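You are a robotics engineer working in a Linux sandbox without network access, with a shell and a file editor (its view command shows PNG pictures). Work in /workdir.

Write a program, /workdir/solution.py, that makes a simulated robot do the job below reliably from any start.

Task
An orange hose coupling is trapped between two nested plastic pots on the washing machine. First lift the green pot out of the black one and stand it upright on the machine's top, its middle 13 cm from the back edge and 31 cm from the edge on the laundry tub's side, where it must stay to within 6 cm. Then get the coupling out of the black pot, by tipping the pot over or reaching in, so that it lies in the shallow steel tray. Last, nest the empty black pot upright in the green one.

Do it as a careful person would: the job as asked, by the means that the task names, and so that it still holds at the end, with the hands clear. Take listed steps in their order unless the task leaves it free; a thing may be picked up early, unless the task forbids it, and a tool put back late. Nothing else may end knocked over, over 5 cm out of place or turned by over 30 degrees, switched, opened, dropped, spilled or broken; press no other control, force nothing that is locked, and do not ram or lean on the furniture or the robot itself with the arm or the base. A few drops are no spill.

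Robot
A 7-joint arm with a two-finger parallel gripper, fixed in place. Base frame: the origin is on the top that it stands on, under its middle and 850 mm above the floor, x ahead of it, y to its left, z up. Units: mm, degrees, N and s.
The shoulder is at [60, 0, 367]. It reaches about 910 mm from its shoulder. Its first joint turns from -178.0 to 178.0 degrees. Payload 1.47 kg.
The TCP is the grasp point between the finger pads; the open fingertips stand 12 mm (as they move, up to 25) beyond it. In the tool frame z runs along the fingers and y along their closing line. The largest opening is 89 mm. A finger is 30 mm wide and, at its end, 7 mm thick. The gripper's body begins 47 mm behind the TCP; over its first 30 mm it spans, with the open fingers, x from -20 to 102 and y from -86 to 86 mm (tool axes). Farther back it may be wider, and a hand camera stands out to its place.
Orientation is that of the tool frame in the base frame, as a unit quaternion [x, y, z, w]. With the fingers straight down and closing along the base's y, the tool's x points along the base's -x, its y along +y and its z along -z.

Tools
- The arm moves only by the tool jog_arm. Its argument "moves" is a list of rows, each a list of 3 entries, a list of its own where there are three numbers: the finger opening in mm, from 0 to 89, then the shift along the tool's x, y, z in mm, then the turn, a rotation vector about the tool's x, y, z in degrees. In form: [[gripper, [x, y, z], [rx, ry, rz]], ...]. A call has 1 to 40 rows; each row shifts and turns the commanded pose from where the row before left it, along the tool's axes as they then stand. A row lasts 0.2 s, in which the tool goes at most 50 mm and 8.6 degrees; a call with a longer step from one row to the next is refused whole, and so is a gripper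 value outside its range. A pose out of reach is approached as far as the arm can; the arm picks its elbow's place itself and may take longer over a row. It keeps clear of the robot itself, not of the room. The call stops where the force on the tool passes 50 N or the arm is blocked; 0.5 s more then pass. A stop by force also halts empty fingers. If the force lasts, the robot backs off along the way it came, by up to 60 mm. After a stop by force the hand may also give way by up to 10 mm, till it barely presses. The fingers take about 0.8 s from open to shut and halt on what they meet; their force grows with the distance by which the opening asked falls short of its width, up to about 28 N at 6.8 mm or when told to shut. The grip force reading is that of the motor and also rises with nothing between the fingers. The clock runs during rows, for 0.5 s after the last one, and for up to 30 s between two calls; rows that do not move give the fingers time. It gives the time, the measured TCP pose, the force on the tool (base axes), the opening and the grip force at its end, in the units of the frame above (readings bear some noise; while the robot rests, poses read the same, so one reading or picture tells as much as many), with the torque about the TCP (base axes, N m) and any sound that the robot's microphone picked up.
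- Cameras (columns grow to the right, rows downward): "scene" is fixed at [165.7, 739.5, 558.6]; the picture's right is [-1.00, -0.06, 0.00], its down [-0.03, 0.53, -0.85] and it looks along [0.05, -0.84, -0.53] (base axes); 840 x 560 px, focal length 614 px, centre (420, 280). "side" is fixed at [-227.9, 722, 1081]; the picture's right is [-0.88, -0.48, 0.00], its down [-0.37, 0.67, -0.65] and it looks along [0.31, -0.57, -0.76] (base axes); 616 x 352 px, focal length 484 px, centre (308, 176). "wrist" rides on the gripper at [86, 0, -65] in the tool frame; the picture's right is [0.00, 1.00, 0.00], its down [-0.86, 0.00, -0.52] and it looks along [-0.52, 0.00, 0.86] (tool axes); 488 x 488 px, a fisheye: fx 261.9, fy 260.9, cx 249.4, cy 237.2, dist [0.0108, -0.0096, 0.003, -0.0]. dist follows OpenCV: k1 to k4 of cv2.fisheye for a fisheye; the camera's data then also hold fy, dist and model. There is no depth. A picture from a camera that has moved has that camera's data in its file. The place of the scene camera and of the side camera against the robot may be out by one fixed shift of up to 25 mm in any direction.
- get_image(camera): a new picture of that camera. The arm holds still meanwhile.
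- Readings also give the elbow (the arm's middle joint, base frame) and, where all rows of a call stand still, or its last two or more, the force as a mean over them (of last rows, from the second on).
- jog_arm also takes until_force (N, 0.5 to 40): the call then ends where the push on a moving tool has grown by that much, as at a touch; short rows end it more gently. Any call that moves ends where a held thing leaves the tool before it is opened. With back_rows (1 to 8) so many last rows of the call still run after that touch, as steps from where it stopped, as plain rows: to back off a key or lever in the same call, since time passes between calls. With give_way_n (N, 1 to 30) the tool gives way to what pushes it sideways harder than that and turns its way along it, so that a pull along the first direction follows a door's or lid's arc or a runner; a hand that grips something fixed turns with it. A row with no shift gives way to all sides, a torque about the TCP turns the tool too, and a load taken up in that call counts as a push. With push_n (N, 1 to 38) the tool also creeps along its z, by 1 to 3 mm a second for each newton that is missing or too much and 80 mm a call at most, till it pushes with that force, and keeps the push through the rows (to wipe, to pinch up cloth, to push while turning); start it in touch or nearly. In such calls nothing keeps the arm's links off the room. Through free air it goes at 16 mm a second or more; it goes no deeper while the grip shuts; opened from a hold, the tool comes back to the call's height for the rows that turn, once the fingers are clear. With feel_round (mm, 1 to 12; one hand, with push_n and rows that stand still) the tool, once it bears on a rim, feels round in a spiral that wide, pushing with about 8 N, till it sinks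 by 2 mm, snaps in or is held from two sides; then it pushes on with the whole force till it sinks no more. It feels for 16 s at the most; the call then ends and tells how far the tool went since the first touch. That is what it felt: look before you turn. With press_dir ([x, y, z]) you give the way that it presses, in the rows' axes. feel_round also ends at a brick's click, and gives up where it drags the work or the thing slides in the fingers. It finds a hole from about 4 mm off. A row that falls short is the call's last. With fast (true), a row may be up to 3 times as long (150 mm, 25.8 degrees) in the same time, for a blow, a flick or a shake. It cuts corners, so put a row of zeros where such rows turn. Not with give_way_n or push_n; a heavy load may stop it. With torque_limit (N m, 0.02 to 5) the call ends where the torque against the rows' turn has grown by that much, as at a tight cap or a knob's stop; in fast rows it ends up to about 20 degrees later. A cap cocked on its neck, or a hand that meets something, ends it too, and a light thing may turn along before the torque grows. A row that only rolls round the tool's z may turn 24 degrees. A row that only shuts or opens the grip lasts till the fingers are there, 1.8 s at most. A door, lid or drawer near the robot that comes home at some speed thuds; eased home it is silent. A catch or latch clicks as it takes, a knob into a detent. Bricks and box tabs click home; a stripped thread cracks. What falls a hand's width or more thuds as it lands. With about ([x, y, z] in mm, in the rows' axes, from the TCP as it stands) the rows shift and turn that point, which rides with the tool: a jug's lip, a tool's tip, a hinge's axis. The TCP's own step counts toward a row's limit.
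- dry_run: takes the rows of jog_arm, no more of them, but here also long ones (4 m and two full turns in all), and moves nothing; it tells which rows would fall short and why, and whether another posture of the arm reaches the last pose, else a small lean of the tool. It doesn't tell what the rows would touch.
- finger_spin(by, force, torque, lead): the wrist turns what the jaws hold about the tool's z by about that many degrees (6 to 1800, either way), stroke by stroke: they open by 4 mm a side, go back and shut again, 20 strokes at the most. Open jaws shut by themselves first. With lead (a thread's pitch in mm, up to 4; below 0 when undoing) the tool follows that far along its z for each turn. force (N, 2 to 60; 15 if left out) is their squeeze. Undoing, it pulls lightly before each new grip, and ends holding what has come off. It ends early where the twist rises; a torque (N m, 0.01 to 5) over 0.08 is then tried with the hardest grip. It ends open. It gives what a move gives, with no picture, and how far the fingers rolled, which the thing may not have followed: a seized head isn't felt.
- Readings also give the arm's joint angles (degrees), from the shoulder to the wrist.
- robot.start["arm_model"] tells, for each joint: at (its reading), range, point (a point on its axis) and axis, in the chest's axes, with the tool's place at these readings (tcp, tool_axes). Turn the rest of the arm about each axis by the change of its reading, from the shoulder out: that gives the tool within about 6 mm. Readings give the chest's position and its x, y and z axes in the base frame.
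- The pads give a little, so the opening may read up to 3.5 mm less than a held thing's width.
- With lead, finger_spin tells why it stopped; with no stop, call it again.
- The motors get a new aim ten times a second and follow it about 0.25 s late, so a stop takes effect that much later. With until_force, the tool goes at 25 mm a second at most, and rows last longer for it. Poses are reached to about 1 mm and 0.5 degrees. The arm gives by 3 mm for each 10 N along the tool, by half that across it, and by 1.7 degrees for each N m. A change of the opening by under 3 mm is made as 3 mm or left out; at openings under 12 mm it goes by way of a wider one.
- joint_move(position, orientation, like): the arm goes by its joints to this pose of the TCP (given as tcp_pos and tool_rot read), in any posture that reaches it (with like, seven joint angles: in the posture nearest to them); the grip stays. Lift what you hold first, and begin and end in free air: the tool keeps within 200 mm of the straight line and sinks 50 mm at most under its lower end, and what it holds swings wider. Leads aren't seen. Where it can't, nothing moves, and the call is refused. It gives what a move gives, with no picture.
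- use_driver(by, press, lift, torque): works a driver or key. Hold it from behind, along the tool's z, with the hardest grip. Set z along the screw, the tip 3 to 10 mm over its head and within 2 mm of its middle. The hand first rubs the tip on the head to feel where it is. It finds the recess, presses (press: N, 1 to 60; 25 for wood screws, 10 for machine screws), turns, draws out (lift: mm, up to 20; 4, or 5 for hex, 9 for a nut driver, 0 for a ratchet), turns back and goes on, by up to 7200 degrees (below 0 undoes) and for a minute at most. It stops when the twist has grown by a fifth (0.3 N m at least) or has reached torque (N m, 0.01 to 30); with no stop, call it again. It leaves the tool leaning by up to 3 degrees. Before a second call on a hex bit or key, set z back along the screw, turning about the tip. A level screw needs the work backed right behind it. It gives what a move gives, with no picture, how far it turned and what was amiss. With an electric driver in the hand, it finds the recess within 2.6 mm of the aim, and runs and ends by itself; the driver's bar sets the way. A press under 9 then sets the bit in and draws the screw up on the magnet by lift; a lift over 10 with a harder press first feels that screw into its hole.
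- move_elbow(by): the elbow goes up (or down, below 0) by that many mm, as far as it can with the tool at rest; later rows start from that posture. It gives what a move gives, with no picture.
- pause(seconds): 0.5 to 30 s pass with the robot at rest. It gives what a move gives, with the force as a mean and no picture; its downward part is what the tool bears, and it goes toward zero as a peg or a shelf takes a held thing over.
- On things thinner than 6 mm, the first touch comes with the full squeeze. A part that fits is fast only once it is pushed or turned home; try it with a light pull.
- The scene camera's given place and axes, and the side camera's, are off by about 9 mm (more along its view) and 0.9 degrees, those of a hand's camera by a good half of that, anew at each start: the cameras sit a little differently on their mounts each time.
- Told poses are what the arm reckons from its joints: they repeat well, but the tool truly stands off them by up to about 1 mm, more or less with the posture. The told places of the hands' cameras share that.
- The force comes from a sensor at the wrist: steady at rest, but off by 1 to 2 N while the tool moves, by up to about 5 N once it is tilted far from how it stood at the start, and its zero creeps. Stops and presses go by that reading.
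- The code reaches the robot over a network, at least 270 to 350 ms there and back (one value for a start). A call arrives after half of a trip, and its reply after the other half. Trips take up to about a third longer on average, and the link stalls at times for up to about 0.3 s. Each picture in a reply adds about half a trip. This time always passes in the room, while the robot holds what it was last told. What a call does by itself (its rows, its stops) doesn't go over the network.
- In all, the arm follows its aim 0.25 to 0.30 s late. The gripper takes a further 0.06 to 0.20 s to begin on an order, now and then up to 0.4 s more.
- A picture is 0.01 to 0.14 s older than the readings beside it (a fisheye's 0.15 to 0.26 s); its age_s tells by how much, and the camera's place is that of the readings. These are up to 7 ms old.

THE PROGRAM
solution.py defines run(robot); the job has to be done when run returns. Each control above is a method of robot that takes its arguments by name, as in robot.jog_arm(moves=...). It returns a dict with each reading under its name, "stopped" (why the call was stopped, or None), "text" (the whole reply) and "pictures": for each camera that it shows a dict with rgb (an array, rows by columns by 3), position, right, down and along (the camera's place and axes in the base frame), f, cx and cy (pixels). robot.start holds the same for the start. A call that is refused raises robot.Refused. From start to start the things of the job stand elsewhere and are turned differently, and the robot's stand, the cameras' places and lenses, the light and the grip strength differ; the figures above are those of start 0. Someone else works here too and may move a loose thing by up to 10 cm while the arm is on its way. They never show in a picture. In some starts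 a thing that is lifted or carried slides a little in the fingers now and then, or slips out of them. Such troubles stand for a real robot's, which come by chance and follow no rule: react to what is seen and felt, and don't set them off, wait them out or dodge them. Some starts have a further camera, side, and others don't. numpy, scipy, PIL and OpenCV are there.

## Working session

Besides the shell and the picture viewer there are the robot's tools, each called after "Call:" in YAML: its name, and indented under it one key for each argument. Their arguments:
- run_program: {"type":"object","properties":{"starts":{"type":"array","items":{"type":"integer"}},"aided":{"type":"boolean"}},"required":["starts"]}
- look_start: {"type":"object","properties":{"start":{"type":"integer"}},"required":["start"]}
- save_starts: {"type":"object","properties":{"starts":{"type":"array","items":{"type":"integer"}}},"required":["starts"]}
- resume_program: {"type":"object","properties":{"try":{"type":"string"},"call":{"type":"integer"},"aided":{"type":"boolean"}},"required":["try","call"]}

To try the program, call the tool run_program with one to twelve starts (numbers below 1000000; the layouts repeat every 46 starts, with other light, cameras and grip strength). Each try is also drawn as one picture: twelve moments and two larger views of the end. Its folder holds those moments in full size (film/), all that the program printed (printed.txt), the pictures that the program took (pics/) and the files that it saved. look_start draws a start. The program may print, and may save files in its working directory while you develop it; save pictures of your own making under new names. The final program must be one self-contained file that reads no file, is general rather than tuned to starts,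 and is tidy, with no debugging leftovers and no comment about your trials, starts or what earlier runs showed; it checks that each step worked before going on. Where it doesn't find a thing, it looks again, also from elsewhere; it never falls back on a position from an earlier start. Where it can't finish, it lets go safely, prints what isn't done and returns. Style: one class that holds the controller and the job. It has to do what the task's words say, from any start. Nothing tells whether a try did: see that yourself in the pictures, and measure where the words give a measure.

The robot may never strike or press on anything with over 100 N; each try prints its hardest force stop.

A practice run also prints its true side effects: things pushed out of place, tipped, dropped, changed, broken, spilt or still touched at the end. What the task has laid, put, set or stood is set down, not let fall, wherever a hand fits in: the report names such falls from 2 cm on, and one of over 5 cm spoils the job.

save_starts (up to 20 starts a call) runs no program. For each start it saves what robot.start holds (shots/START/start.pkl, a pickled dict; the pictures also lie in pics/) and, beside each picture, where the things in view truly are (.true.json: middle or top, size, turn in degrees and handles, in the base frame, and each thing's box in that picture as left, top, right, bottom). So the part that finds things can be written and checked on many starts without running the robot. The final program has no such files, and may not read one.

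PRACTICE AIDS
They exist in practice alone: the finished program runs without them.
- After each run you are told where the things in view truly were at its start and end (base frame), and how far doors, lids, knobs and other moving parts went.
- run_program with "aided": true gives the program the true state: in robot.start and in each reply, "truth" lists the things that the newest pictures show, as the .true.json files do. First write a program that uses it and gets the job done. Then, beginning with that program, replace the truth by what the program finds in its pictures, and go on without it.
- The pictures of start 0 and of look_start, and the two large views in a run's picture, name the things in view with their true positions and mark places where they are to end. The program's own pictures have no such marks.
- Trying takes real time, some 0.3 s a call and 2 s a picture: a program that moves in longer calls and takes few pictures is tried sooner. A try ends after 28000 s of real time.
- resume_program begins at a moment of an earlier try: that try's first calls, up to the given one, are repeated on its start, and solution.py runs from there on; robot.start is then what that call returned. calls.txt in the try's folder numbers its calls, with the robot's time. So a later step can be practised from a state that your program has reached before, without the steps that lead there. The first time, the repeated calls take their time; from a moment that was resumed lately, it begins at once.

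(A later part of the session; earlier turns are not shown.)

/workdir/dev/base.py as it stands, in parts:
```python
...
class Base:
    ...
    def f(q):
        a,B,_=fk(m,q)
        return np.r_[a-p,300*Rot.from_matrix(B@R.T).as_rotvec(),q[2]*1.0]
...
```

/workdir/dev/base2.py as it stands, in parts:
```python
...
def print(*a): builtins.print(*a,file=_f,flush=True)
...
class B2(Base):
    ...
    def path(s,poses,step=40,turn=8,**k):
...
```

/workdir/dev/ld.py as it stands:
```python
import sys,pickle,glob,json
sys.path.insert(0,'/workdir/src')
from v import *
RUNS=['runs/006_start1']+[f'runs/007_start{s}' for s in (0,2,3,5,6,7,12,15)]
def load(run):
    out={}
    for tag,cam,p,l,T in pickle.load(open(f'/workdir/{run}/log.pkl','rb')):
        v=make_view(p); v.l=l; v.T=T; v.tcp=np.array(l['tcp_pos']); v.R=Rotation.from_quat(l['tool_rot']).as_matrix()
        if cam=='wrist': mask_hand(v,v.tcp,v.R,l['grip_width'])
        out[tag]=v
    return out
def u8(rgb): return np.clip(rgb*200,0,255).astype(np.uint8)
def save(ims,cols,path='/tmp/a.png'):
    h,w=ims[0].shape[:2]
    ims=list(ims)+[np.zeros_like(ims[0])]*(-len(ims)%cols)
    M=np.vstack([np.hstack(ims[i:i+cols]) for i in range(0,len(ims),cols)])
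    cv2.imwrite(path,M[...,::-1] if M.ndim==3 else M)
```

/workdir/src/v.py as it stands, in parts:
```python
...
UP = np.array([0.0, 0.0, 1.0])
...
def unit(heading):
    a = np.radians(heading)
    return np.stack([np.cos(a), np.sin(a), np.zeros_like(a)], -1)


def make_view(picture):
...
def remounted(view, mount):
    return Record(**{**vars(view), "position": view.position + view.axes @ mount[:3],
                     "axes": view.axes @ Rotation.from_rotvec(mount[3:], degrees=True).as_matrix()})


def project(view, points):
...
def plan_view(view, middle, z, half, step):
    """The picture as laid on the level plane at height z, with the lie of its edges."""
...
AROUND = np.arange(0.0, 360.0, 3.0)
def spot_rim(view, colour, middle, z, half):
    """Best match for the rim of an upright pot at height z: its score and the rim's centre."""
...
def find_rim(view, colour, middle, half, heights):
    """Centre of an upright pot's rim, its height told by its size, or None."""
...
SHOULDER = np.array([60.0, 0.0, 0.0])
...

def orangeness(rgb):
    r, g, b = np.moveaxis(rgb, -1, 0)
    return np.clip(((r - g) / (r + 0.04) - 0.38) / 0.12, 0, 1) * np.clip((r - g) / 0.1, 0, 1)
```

View /tmp/a.png

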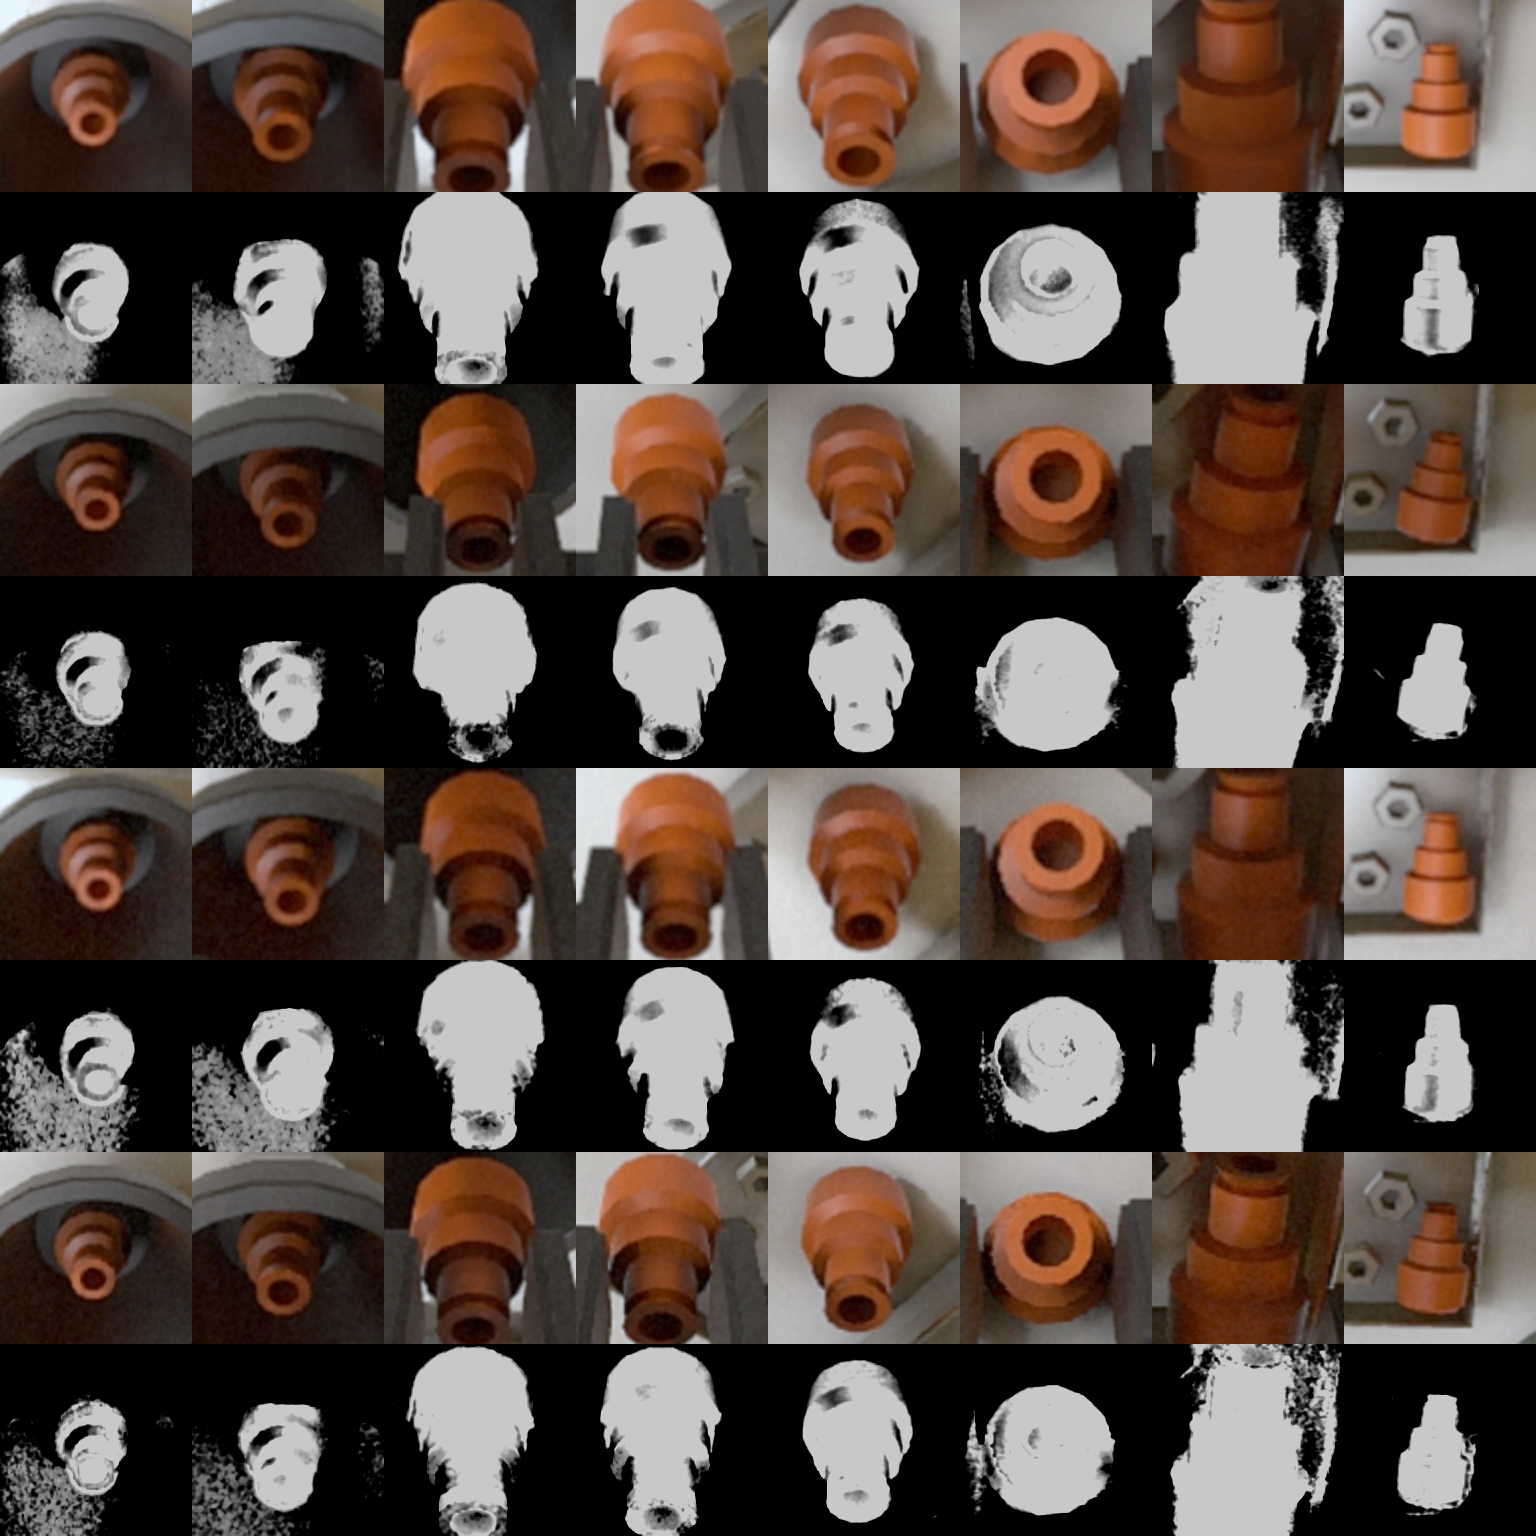

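```bash
cd /workdir && python - <<'E'
s=open('src/v.py').read()
s=s[:s.index('def orangeness')]+'''COUPLING = np.array([(16.0, 0.0), (16.0, 17.0), (12.0, 30.0), (8.3, 46.0)])
LYING_TILT = 106.0
BEARINGS = unit(np.arange(0.0, 360.0, 15.0))[:, :2]


def onto_plane(view, pixel, z):
    """Where the ray through a pixel meets the level plane at height z."""
    offset = (pixel - view.centre) / view.focal
    angle = np.linalg.norm(offset) + 1e-9
    ray = view.axes @ np.r_[offset * (1 if view.dist is None else np.tan(min(angle, 1.5)) / angle), 1]
    return view.position + ray * (z - view.position[2]) / min(ray[2], -1e-6)


def orange_outline(view, middle, half):
    """Outline pixels of the strongest orange patch that may lie within half of middle, or None."""
    corners = middle + half * np.array([(x, y, 0) for x in (-1, 0, 1) for y in (-1, 0, 1)])
    window = np.zeros(view.free.shape, np.uint8)
    cv2.fillConvexPoly(window, cv2.convexHull(np.int32(project(view, corners))), 1)
    smooth = cv2.GaussianBlur(view.rgb, (0, 0), 0.7)
    orange = smooth[..., 0] - 1.5 * smooth[..., 1]
    strength = cv2.blur(orange, (5, 5)) * window
    seed = np.unravel_index(strength.argmax(), strength.shape)
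    if strength[seed] < 0.12:
        return None
    patch = cv2.morphologyEx(np.uint8(orange > 0.3 * strength[seed]), cv2.MORPH_OPEN, np.ones((3, 3)))
    labels = cv2.connectedComponents(cv2.dilate(patch, np.ones((3, 3))))[1]
    rows, cols = np.nonzero((labels == labels[seed]) & (patch > 0))
    return cv2.convexHull(np.c_[cols, rows].astype(np.float32))[:, 0] if len(rows) > 15 else None


def coupling_points(foot, axis):
    across = np.linalg.svd(axis[None])[2][1:]
    return (foot + COUPLING[:, 1, None, None] * axis + COUPLING[:, 0, None, None] * (BEARINGS @ across)).reshape(-1, 3)


def coupling_misfit(view, outline, foot, axis):
    """How far (mm) the coupling in this pose stands out beyond the outline, all round it."""
    drawn = project(view, coupling_points(foot, axis))
    scale = np.linalg.norm(foot + 20 * axis - view.position) / view.focal[0]
    return ((drawn @ BEARINGS.T).max(0) - (outline @ BEARINGS.T).max(0) - 0.3) * scale


def leaning(heading, tilt):
    return unit(heading) * np.sin(np.radians(tilt)) + UP * np.cos(np.radians(tilt))


def fit_coupling(sightings, floor):
    """The pose of a coupling that rests on a floor, from (view, outline) pairs: standing or lying."""
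    view, outline = sightings[0]
    middle = onto_plane(view, (outline.min(0) + outline.max(0)) / 2, floor + 17)

    def fit(heading, tilt):
        def pose(x):
            axis = leaning(x[2], tilt)
            return np.r_[x[:2], floor + COUPLING[0, 0] * np.hypot(*axis[:2]) + max(0, -17 * axis[2])], axis

        result = least_squares(lambda x: np.concatenate([coupling_misfit(*s, *pose(x)) for s in sightings]),
                               np.r_[(middle - 20 * leaning(heading, tilt))[:2], heading], loss="soft_l1", f_scale=0.7, diff_step=1e-3)
        foot, axis = pose(result.x)
        return Record(foot=foot, axis=axis, misfit=np.abs(result.fun).mean(), fun=result.fun)

    return [fit(0, 0), min([fit(h, LYING_TILT) for h in range(0, 360, 90)], key=lambda f: f.misfit)]
'''
open('src/v.py','w').write(s)
E
cat > /tmp/t.py <<'E'
import sys; sys.path.insert(0,'/workdir/dev')
from ld import *
np.set_printoptions(suppress=True,precision=1,linewidth=200)
ims=[]; M=pickle.load(open('/tmp/mounts.pkl','rb'))
for r in (RUNS[0],RUNS[2],RUNS[4],RUNS[5],RUNS[6],RUNS[7],RUNS[8]):
  V={k:remounted(v,M[r]) for k,v in load(r).items()}; o=[]
  for t,fl in (('over_black',6),('pre_coup',6),('open_coup',0),('tilt_coup',0),('tray_rel',3),('tray_done',3),('pre_black',3),('end',3)):
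    v=V[t]; c=[x for x in v.T if x['name']=='hose coupling'] or [x for x in V['tray_done'].T if x['name']=='hose coupling']
    c0=np.array(c[0]['centre']); ol=orange_outline(v,c0,100)
    if ol is None: o.append(t+' none'); continue
    F=fit_coupling([(v,ol)],fl); f=min(F,key=lambda f:f.misfit)
    o.append(f"{t[:6]} {F[0].misfit:.1f}/{F[1].misfit:.1f} {f.fun.mean():.1f}{f.foot+23*f.axis-c0}")
    u=project(v,c0); k=2.4
    crop=u8(np.abs(cv2.resize(cv2.getRectSubPix(v.rgb,(80,80),(float(u[0]),float(u[1]))),(192,192),interpolation=cv2.INTER_CUBIC))**0.7)
    cv2.polylines(crop,[np.int32((ol-u)*k+96)],True,(0,255,255))
    for p in project(v,coupling_points(f.foot,f.axis)): cv2.circle(crop,tuple(np.int32((p-u)*k+96).tolist()),0,(0,0,255))
    ims.append(crop)
  print(r[-7:],*o)
save(ims[:40],8)
E
python /tmp/t.py
```

```text
_start1 over_b 0.9/3.6 0.9[-1.6 -3.3  0. ] pre_co 1.9/3.0 1.9[-1.9 -4.8  0. ] open_c 1.6/1.0 0.3[ 14.2 -11.6  -9.3] tilt_c 0.5/6.7 0.5[ 1.5 -0.9  0. ] tray_r 1.8/1.0 1.0[-2.7 -2.1 -0.3] tray_d 3.0/1.0 1.0[-1.3 -1.2 -0.3] pre_bl 6.5/1.4 1.0[ 0.9 -4.8 -0.3] end 5.1/2.1 2.1[-0.2  5.  -0.3]
_start2 over_b 0.6/3.4 0.6[-4.1 -3.1  0. ] pre_co 1.4/2.4 1.4[-4.8 -3.6  0. ] open_c 1.0/1.7 1.0[-0.6 -2.4  0. ] tilt_c 0.4/6.3 0.4[-1.6 -1.1  0. ] tray_r 2.3/0.8 0.7[-3.2 -0.3 -1.3] tray_d 3.2/0.8 0.7[-1.7 -1.3 -1.3] pre_bl 6.5/1.4 1.2[ 1.3 -4.5 -1.3] end 7.0/2.1 2.0[-2.5  5.9 -1.3]
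_start5 over_b 0.8/3.3 0.7[-2.7 -2.5  0. ] pre_co 2.2/3.1 2.2[-3.3 -4.2  0. ] open_c 1.0/1.4 1.0[ 0.7 -1.3  0. ] tilt_c 0.4/6.2 0.4[-0.1  1.4  0. ] tray_r 2.4/0.8 0.8[-1.4 -0.5 -0.3] tray_d 3.1/1.1 1.0[-1.3 -0.6 -0.3] pre_bl 6.6/1.5 1.0[ 0.7 -2.4 -0.3] end 6.4/1.8 1.8[-1.   6.5 -0.3]
_start6 over_b 1.1/3.4 1.1[-4.1 -3.9  0. ] pre_co 2.8/3.1 2.8[-7.4 -6.   0. ] open_c 0.9/1.1 0.9[-1.  -3.1  0. ] tilt_c 0.2/6.3 0.2[-1.1 -1.7  0. ] tray_r 2.2/0.7 0.6[-2.6 -2.1 -0.3] tray_d 2.9/1.0 0.9[-2.3 -1.9 -0.3] pre_bl 6.7/1.4 0.9[-1.4 -7.7 -0.3] end 5.4/3.1 3.1[ 0.2  6.3 -0.3]
_start7 over_b 0.5/3.2 0.4[-2.5 -3.9  0. ] pre_co 0.9/1.3 -0.0[-5.  -5.2  0. ] open_c 1.2/1.2 1.2[ 0.2 -3.2  0. ] tilt_c 0.4/6.2 0.4[ 0.3 -0.9  0. ] tray_r 2.3/0.8 0.8[-1.3 -0.2 -0.3] tray_d 3.3/1.0 0.8[-1.2 -0.8 -0.3] pre_bl 6.4/1.5 1.4[ 0.3 -4.7 -0.3] end 5.5/1.2 1.1[ 1.5  6.  -0.3]
start12 over_b 0.5/2.8 0.3[-2.6 -3.7  0. ] pre_co 1.2/1.8 1.1[-4.1 -4.4  0. ] open_c 1.2/1.9 1.2[ 1.1 -3.8  0. ] tilt_c 0.3/6.3 0.3[ 0.8 -3.3  0. ] tray_r 2.3/0.7 0.6[-1.2 -1.4 -0.3] tray_d 3.2/0.9 0.6[-1.2 -2.  -0.3] pre_bl 6.6/1.5 1.1[ 0.5 -6.  -0.3] end 5.5/1.2 1.1[ 1.   4.4 -0.3]
start15 over_b 1.2/3.6 1.2[-6.2  1.   0. ] pre_co 2.1/2.8 2.1[-7.9  1.3  0. ] open_c 0.7/1.4 0.7[-2.8  0.1  0. ] tilt_c 0.4/6.4 0.4[-2.2  1.4  0. ] tray_r 2.0/0.9 0.8[-4.4  1.9 -0.3] tray_d 3.0/1.0 1.0[-4.5  1.9 -0.3] pre_bl 6.5/1.4 1.3[-4.8 -2.8 -0.3] end 5.7/3.5 3.4[-5.5  5.  -0.3]
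```

View /tmp/a.png

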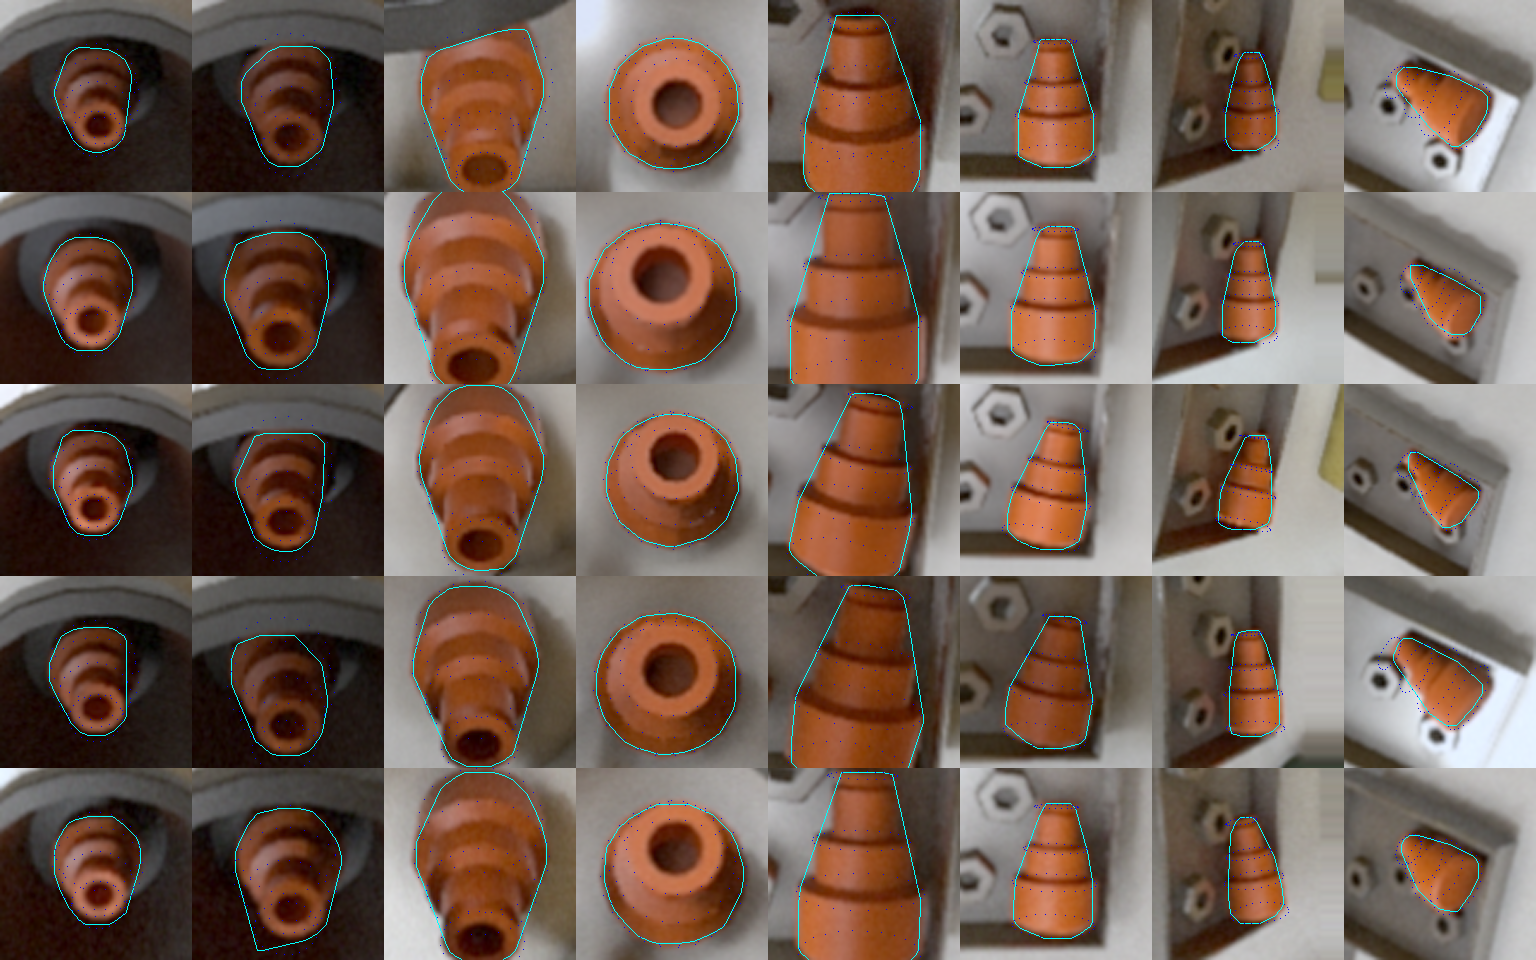

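```bash
cd /workdir && python - <<'E'
s=open('src/v.py').read()
s=s.replace("smooth[..., 0] - 1.5 * smooth[..., 1]","smooth[..., 0] - KK[0] * smooth[..., 1]").replace("orange > 0.3 * strength[seed]","orange > KK[1] * strength[seed]").replace("LYING_TILT = 106.0","LYING_TILT = 106.0\nKK=[1.5,0.3]")
s=s.replace("(8.3, 46.0)","(7.6, 46.0)").replace("(16.0, 0.0), (16.0, 17.0)","(15.7, 0.5), (15.7, 17.0)").replace("(12.0, 30.0)","(11.7, 30.0)")
open('src/v.py','w').write(s)
E
cat > /tmp/t.py <<'E'
import sys; sys.path.insert(0,'/workdir/dev')
from ld import *
import v as VV
np.set_printoptions(suppress=True,precision=1,linewidth=200)
M=pickle.load(open('/tmp/mounts.pkl','rb')); D=[]
for r in (RUNS[2],RUNS[4],RUNS[5],RUNS[6],RUNS[7],RUNS[8]):
  V={k:remounted(v,M[r]) for k,v in load(r).items() if k in('over_black','open_coup','tilt_coup','tray_done')}
  for t,fl in (('over_black',6),('open_coup',0),('tilt_coup',0),('tray_done',3)):
    D.append((t,fl,V[t],np.array([x for x in V[t].T if x['name']=='hose coupling'][0]['centre'])))
for k in (1.1,1.25,1.4):
 for fr in (0.2,0.27,0.35):
  VV.KK[:]=k,fr; o={}
  for t,fl,v,c0 in D:
    f=fit_coupling([(v,orange_outline(v,c0,100))],fl)[int(t=='tray_done')]
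    o.setdefault(t,[]).append([f.misfit,f.fun.mean(),((f.foot+23*f.axis-c0)@v.R)[0]])
  print(k,fr,*[f'{t[:6]} {np.mean(a,0)}{np.max(a,0)[0]:.1f}' for t,a in o.items()])
E
python /tmp/t.py
```

```text
1.1 0.2 over_b [ 0.5 -0.2 -4.8]0.6 open_c [ 0.4 -0.4 -2.1]0.5 tilt_c [ 0.5 -0.5 -0.6]0.6 tray_d [ 1.1 -1.1 -2.4]1.5
1.1 0.27 over_b [ 0.7  0.5 -4.7]1.1 open_c [ 0.3 -0.1 -2.2]0.3 tilt_c [ 0.4 -0.3 -0.6]0.6 tray_d [ 0.5 -0.3 -2.5]0.6
1.1 0.35 over_b [ 1.2  1.2 -5. ]1.5 open_c [ 0.3  0.1 -2.3]0.4 tilt_c [ 0.3 -0.1 -0.5]0.4 tray_d [ 0.5  0.2 -2.5]0.6
1.25 0.2 over_b [ 4.9 -4.7 -5.5]17.6 open_c [ 0.3 -0.1 -2.2]0.3 tilt_c [ 0.4 -0.3 -0.6]0.5 tray_d [ 0.7 -0.7 -2.7]0.8
1.25 0.27 over_b [ 0.6  0.3 -4.8]0.9 open_c [ 0.3  0.1 -2.3]0.4 tilt_c [ 0.3 -0.2 -0.6]0.4 tray_d [ 0.5 -0.2 -2.7]0.6
1.25 0.35 over_b [ 1.   0.9 -4.9]1.4 open_c [ 0.4  0.3 -2.4]0.6 tilt_c [ 0.3  0.1 -0.6]0.4 tray_d [ 0.6  0.3 -2.6]0.7
1.4 0.2 over_b [ 8.4 -8.4 -6.4]18.1 open_c [ 0.3  0.2 -2.3]0.5 tilt_c [ 0.2 -0.2 -0.7]0.3 tray_d [ 0.6 -0.4 -2.8]0.7
1.4 0.27 over_b [ 0.5  0.1 -4.9]0.7 open_c [ 0.4  0.3 -2.4]0.6 tilt_c [ 0.2 -0.1 -0.6]0.3 tray_d [ 0.5  0.1 -2.7]0.5
1.4 0.35 over_b [ 0.8  0.7 -5. ]1.3 open_c [ 0.5  0.5 -2.6]0.7 tilt_c [ 0.2  0.1 -0.6]0.3 tray_d [ 0.7  0.5 -2.7]0.8
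```

```bash
cd /workdir && cat > /tmp/t.py <<'E'
import sys; sys.path.insert(0,'/workdir/dev')
from ld import *
import v as VV
np.set_printoptions(suppress=True,precision=1,linewidth=200)
M=pickle.load(open('/tmp/mounts.pkl','rb')); D=[]; VV.KK[:]=1.25,0.28
for r in (RUNS[2],RUNS[4],RUNS[5],RUNS[6],RUNS[7],RUNS[8]):
  V={k:remounted(v,M[r]) for k,v in load(r).items()}
  b=find_rim(V['over_black'],blackness,np.array([200,50,0]),380,[81]).centre
  tb=min([np.array(x['centre']) for x in V['over_black'].T if x['name']=='plastic pot'],key=lambda p:np.linalg.norm(p-b)); bias=(b-tb)*[1,1,0]
  for t in ('over_black','open_coup','tilt_coup','lift_coup','carry_coup'):
    T=[x for x in V[t].T if x['name']=='hose coupling']
    if not T: continue
    T=T[0]
    if r==RUNS[2]: print(t,T,V[t].tcp)
    if T['tilt']<3: D.append((t,V[t],np.array(T['centre'])+bias,orange_outline(V[t],np.array(T['centre']),60)))
def f(x):
    VV.COUPLING=np.array([(x[0],x[1]),(x[0],x[2]),(x[3],x[4]),(x[5],x[6])])
    return np.concatenate([coupling_misfit(v,ol,c-[0,0,23]+UP*(x[7] if t=='over_black' else 0),UP) for t,v,c,ol in D])
r=least_squares(f,[16,0,17,12,30,8,46,0],loss='soft_l1',diff_step=1e-3,x_scale=1); print(r.x,[(d[0][:4],round(float(np.abs(e).mean()),1)) for d,e in zip(D,r.fun.reshape(len(D),-1))])
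E
python /tmp/t.py
```

```text
over_black {'name': 'hose coupling', 'centre': [235.0, 331.0, 29.0], 'size': [32.0, 32.0, 46.0], 'yaw': -90.0, 'tilt': 0, 'foot_top_z': [6.0, 52.0]} [232.  330.  159.6]
open_coup {'name': 'hose coupling', 'centre': [296.0, 262.0, 23.0], 'size': [32.0, 32.0, 46.0], 'yaw': -50.0, 'tilt': 0, 'foot_top_z': [0.0, 46.0]} [296.1 259.3  70.1]
tilt_coup {'name': 'hose coupling', 'centre': [296.0, 262.0, 23.0], 'size': [32.0, 32.0, 46.0], 'yaw': -50.0, 'tilt': 0, 'foot_top_z': [0.0, 46.0]} [302.2 243.4  45.9]
lift_coup {'name': 'hose coupling', 'centre': [235.0, 332.0, 117.0], 'size': [32.0, 32.0, 46.0], 'yaw': -90.0, 'tilt': 0, 'foot_top_z': [94.0, 140.0]} [233.  330.4 149.4]
carry_coup {'name': 'hose coupling', 'centre': [296.0, 262.0, 118.0], 'size': [32.0, 32.0, 46.0], 'yaw': -50.0, 'tilt': 0, 'foot_top_z': [95.0, 141.0]} [296.6 259.7 150.1]
[15.7  4.2 16.1  9.4 40.6  6.3 47.2  8.4] [('over', 0.6), ('open', 1.2), ('tilt', 0.9), ('lift', 1.1), ('carr', 0.5), ('over', 1.0), ('open', 0.9), ('tilt', 0.6), ('lift', 1.9), ('carr', 0.5), ('over', 0.9), ('open', 0.9), ('tilt', 0.7), ('lift', 3.1), ('carr', 2.7), ('over', 0.5), ('open', 0.7), ('tilt', 0.3), ('lift', 1.0), ('carr', 0.3), ('over', 0.6), ('open', 1.1), ('tilt', 1.7), ('lift', 0.8), ('carr', 0.4), ('over', 1.2), ('open', 0.7), ('tilt', 0.7), ('lift', 2.2), ('carr', 2.0)]
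```

```bash
cd /workdir && cat > /tmp/t.py <<'E'
import sys; sys.path.insert(0,'/workdir/dev')
from ld import *
np.set_printoptions(suppress=True,precision=1,linewidth=200)
M=pickle.load(open('/tmp/mounts.pkl','rb')); ims=[]
for r in (RUNS[4],RUNS[7]):
  V={k:remounted(v,M[r]) for k,v in load(r).items()}
  for t in ('over_black','pre_coup','open_coup','carry_coup'):
    v=V[t]; T=[x for x in v.T if x['name']=='hose coupling'][0]; c=np.array(T['centre']); u=project(v,c); k=3.8
    crop=u8(np.abs(cv2.resize(cv2.getRectSubPix(v.rgb,(100,100),(float(u[0]),float(u[1]))),(380,380),interpolation=cv2.INTER_CUBIC))**0.6)
    for R,h in ((16,0),(16,17),(7.6,46)):
      for p in project(v,c+UP*(h-23)+R*unit(AROUND[::3])): cv2.circle(crop,tuple(np.int32((p-u)*k+190).tolist()),1,(0,255,255))
    print(t,v.position-c)
    ims.append(crop)
save(ims,4)
E
python /tmp/t.py
```

```text
over_black [ 36.4  82.5 204.5]
pre_coup [ 36.8  82.4 164.5]
open_coup [-20.9  87.5 120.5]
carry_coup [-21.3  87.2 105.6]
over_black [ 50.4  63.3 186.9]
pre_coup [ 50.4  63.2 147.2]
open_coup [ -4.5  79.6 102.7]
carry_coup [-3.5 80.3 87.8]
```

View /tmp/a.png

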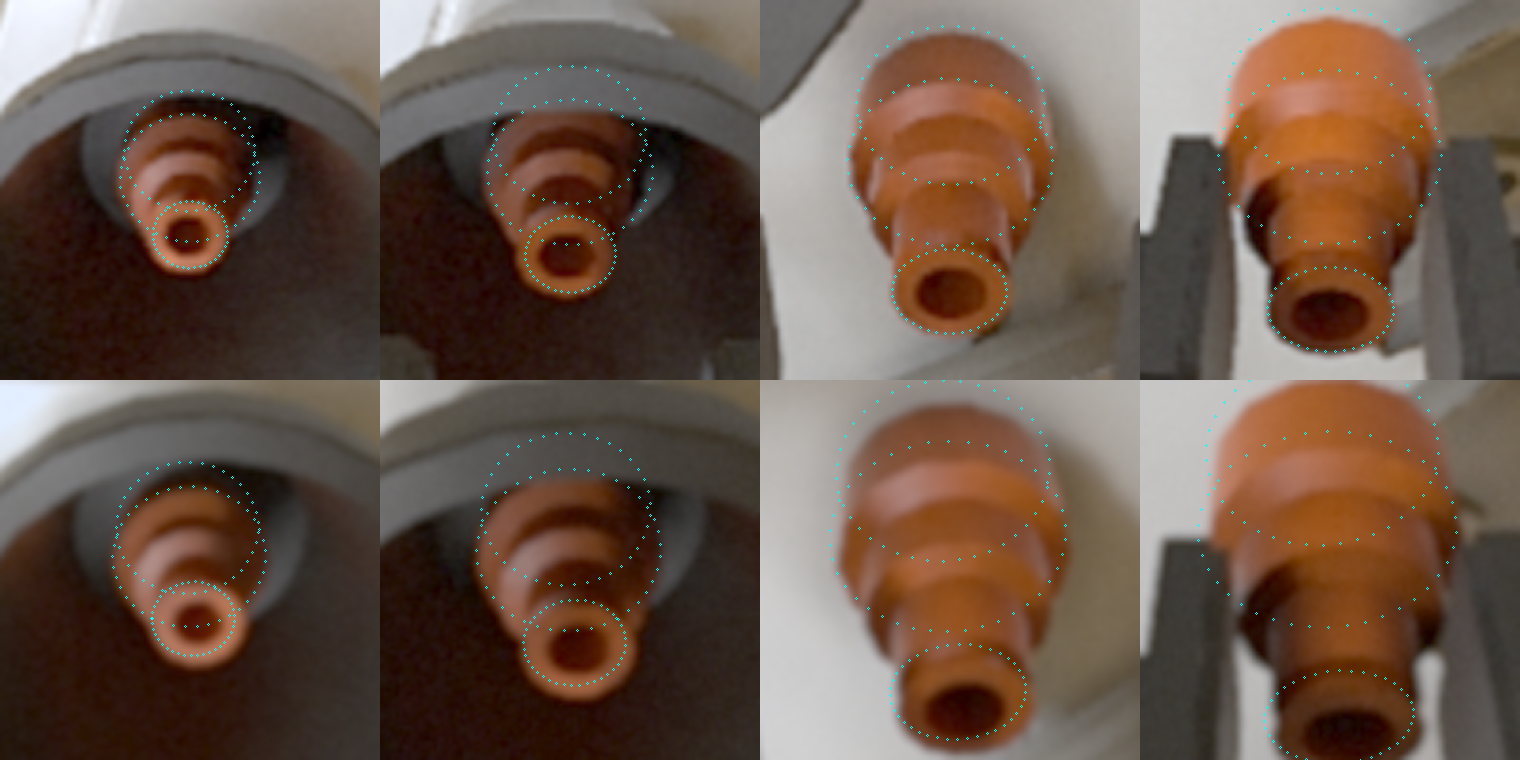

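```bash
cd /workdir && cat > /tmp/t.py <<'E'
import sys; sys.path.insert(0,'/workdir/dev')
from ld import *
np.set_printoptions(suppress=True,precision=1,linewidth=200)
o=[]
for s in range(30):
    S=pickle.load(open(f'shots/{s}/start.pkl','rb'))
    T=[t for f in glob.glob(f'shots/{s}/pics/*.true.json') for t in json.load(open(f))['things'] if t['name']=='plastic pot'][0]
    l=f'{s}:'
    for cam in ('scene','side'):
        sc,c=spot_rim(make_view(S['pictures'][cam]),greenness,SHOULDER,133,480); l+=f' {sc:.2f}/{np.linalg.norm((c-T["centre"])[:2]):.0f}'
    o.append(l)
print(' | '.join(o)); print(S['arm_model'])
M=pickle.load(open('/tmp/mounts.pkl','rb')); ims=[]
for r in (RUNS[0],RUNS[4],RUNS[7],RUNS[8]):
    V=load(r)
    for t in ('s1','s2'):
        p=plan_view(remounted(V[t],M[r]),np.zeros(3),100,280,1.5); im=u8(p.rgb**0.7)
        for g in range(-250,251,50):
            k=int((g+280)/1.5); im[k,::4]=(255,0,0) if g else (0,255,0); im[::4,k]=(255,0,0) if g else (0,255,0)
        ims.append(im)
save(ims,4)
E
python /tmp/t.py
```

```text
0: 0.99/9 1.05/13 | 1: 0.86/35 0.98/18 | 2: 0.78/37 1.03/6 | 3: 0.87/37 0.94/26 | 4: 0.95/6 0.93/18 | 5: 0.62/64 1.06/6 | 6: 0.95/24 0.93/9 | 7: 0.90/22 1.06/9 | 8: 0.97/14 1.07/18 | 9: 0.88/23 0.97/11 | 10: 0.87/19 0.98/19 | 11: 0.96/12 0.85/5 | 12: 0.80/61 1.11/4 | 13: 0.97/4 0.92/5 | 14: 0.93/32 1.11/6 | 15: 0.93/22 1.11/20 | 16: 0.88/34 0.96/8 | 17: 0.79/58 1.04/7 | 18: 0.82/54 0.98/20 | 19: 0.96/10 1.01/6 | 20: 0.78/21 1.05/22 | 21: 0.94/9 0.98/15 | 22: 0.93/36 0.84/3 | 23: 0.92/15 0.90/12 | 24: 0.93/6 0.89/3 | 25: 0.99/7 1.01/12 | 26: 0.87/39 0.94/10 | 27: 0.94/12 1.04/4 | 28: 0.89/46 1.05/10 | 29: 0.93/23 1.04/14
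{'at': [72.04, -36.02, -39.92, 127.53, -22.49, 82.19, -138.93], 'range': [[-175.0, 175.0], [-116.0, 118.0], [-175.0, 175.0], [-3.0, 181.0], [-175.0, 175.0], [-95.0, 178.0], [-175.0, 175.0]], 'point': [[60.0, 0.0, 0.0], [60.0, 0.0, 0.0], [6.9, -163.9, 237.0], [49.0, -143.3, 260.7], [331.3, 64.1, 285.4], [331.3, 64.1, 285.4], [388.7, 114.0, 188.5]], 'axis': [[0.0, 0.0, 1.0], [-0.9513, 0.3084, 0.0], [-0.1813, -0.5593, 0.8089], [-0.5695, 0.7303, 0.3774], [0.7463, 0.6518, -0.1352], [-0.658, 0.753, -0.0019], [0.0018, -0.0009, -1.0]], 'slides': [False, False, False, False, False, False, False], 'tcp': [388.9, 113.9, 38.7], 'tool_axes': [[-1.0, -0.0014, -0.0018], [-0.0013, 1.0, -0.0009], [0.0018, -0.0009, -1.0]]}
```

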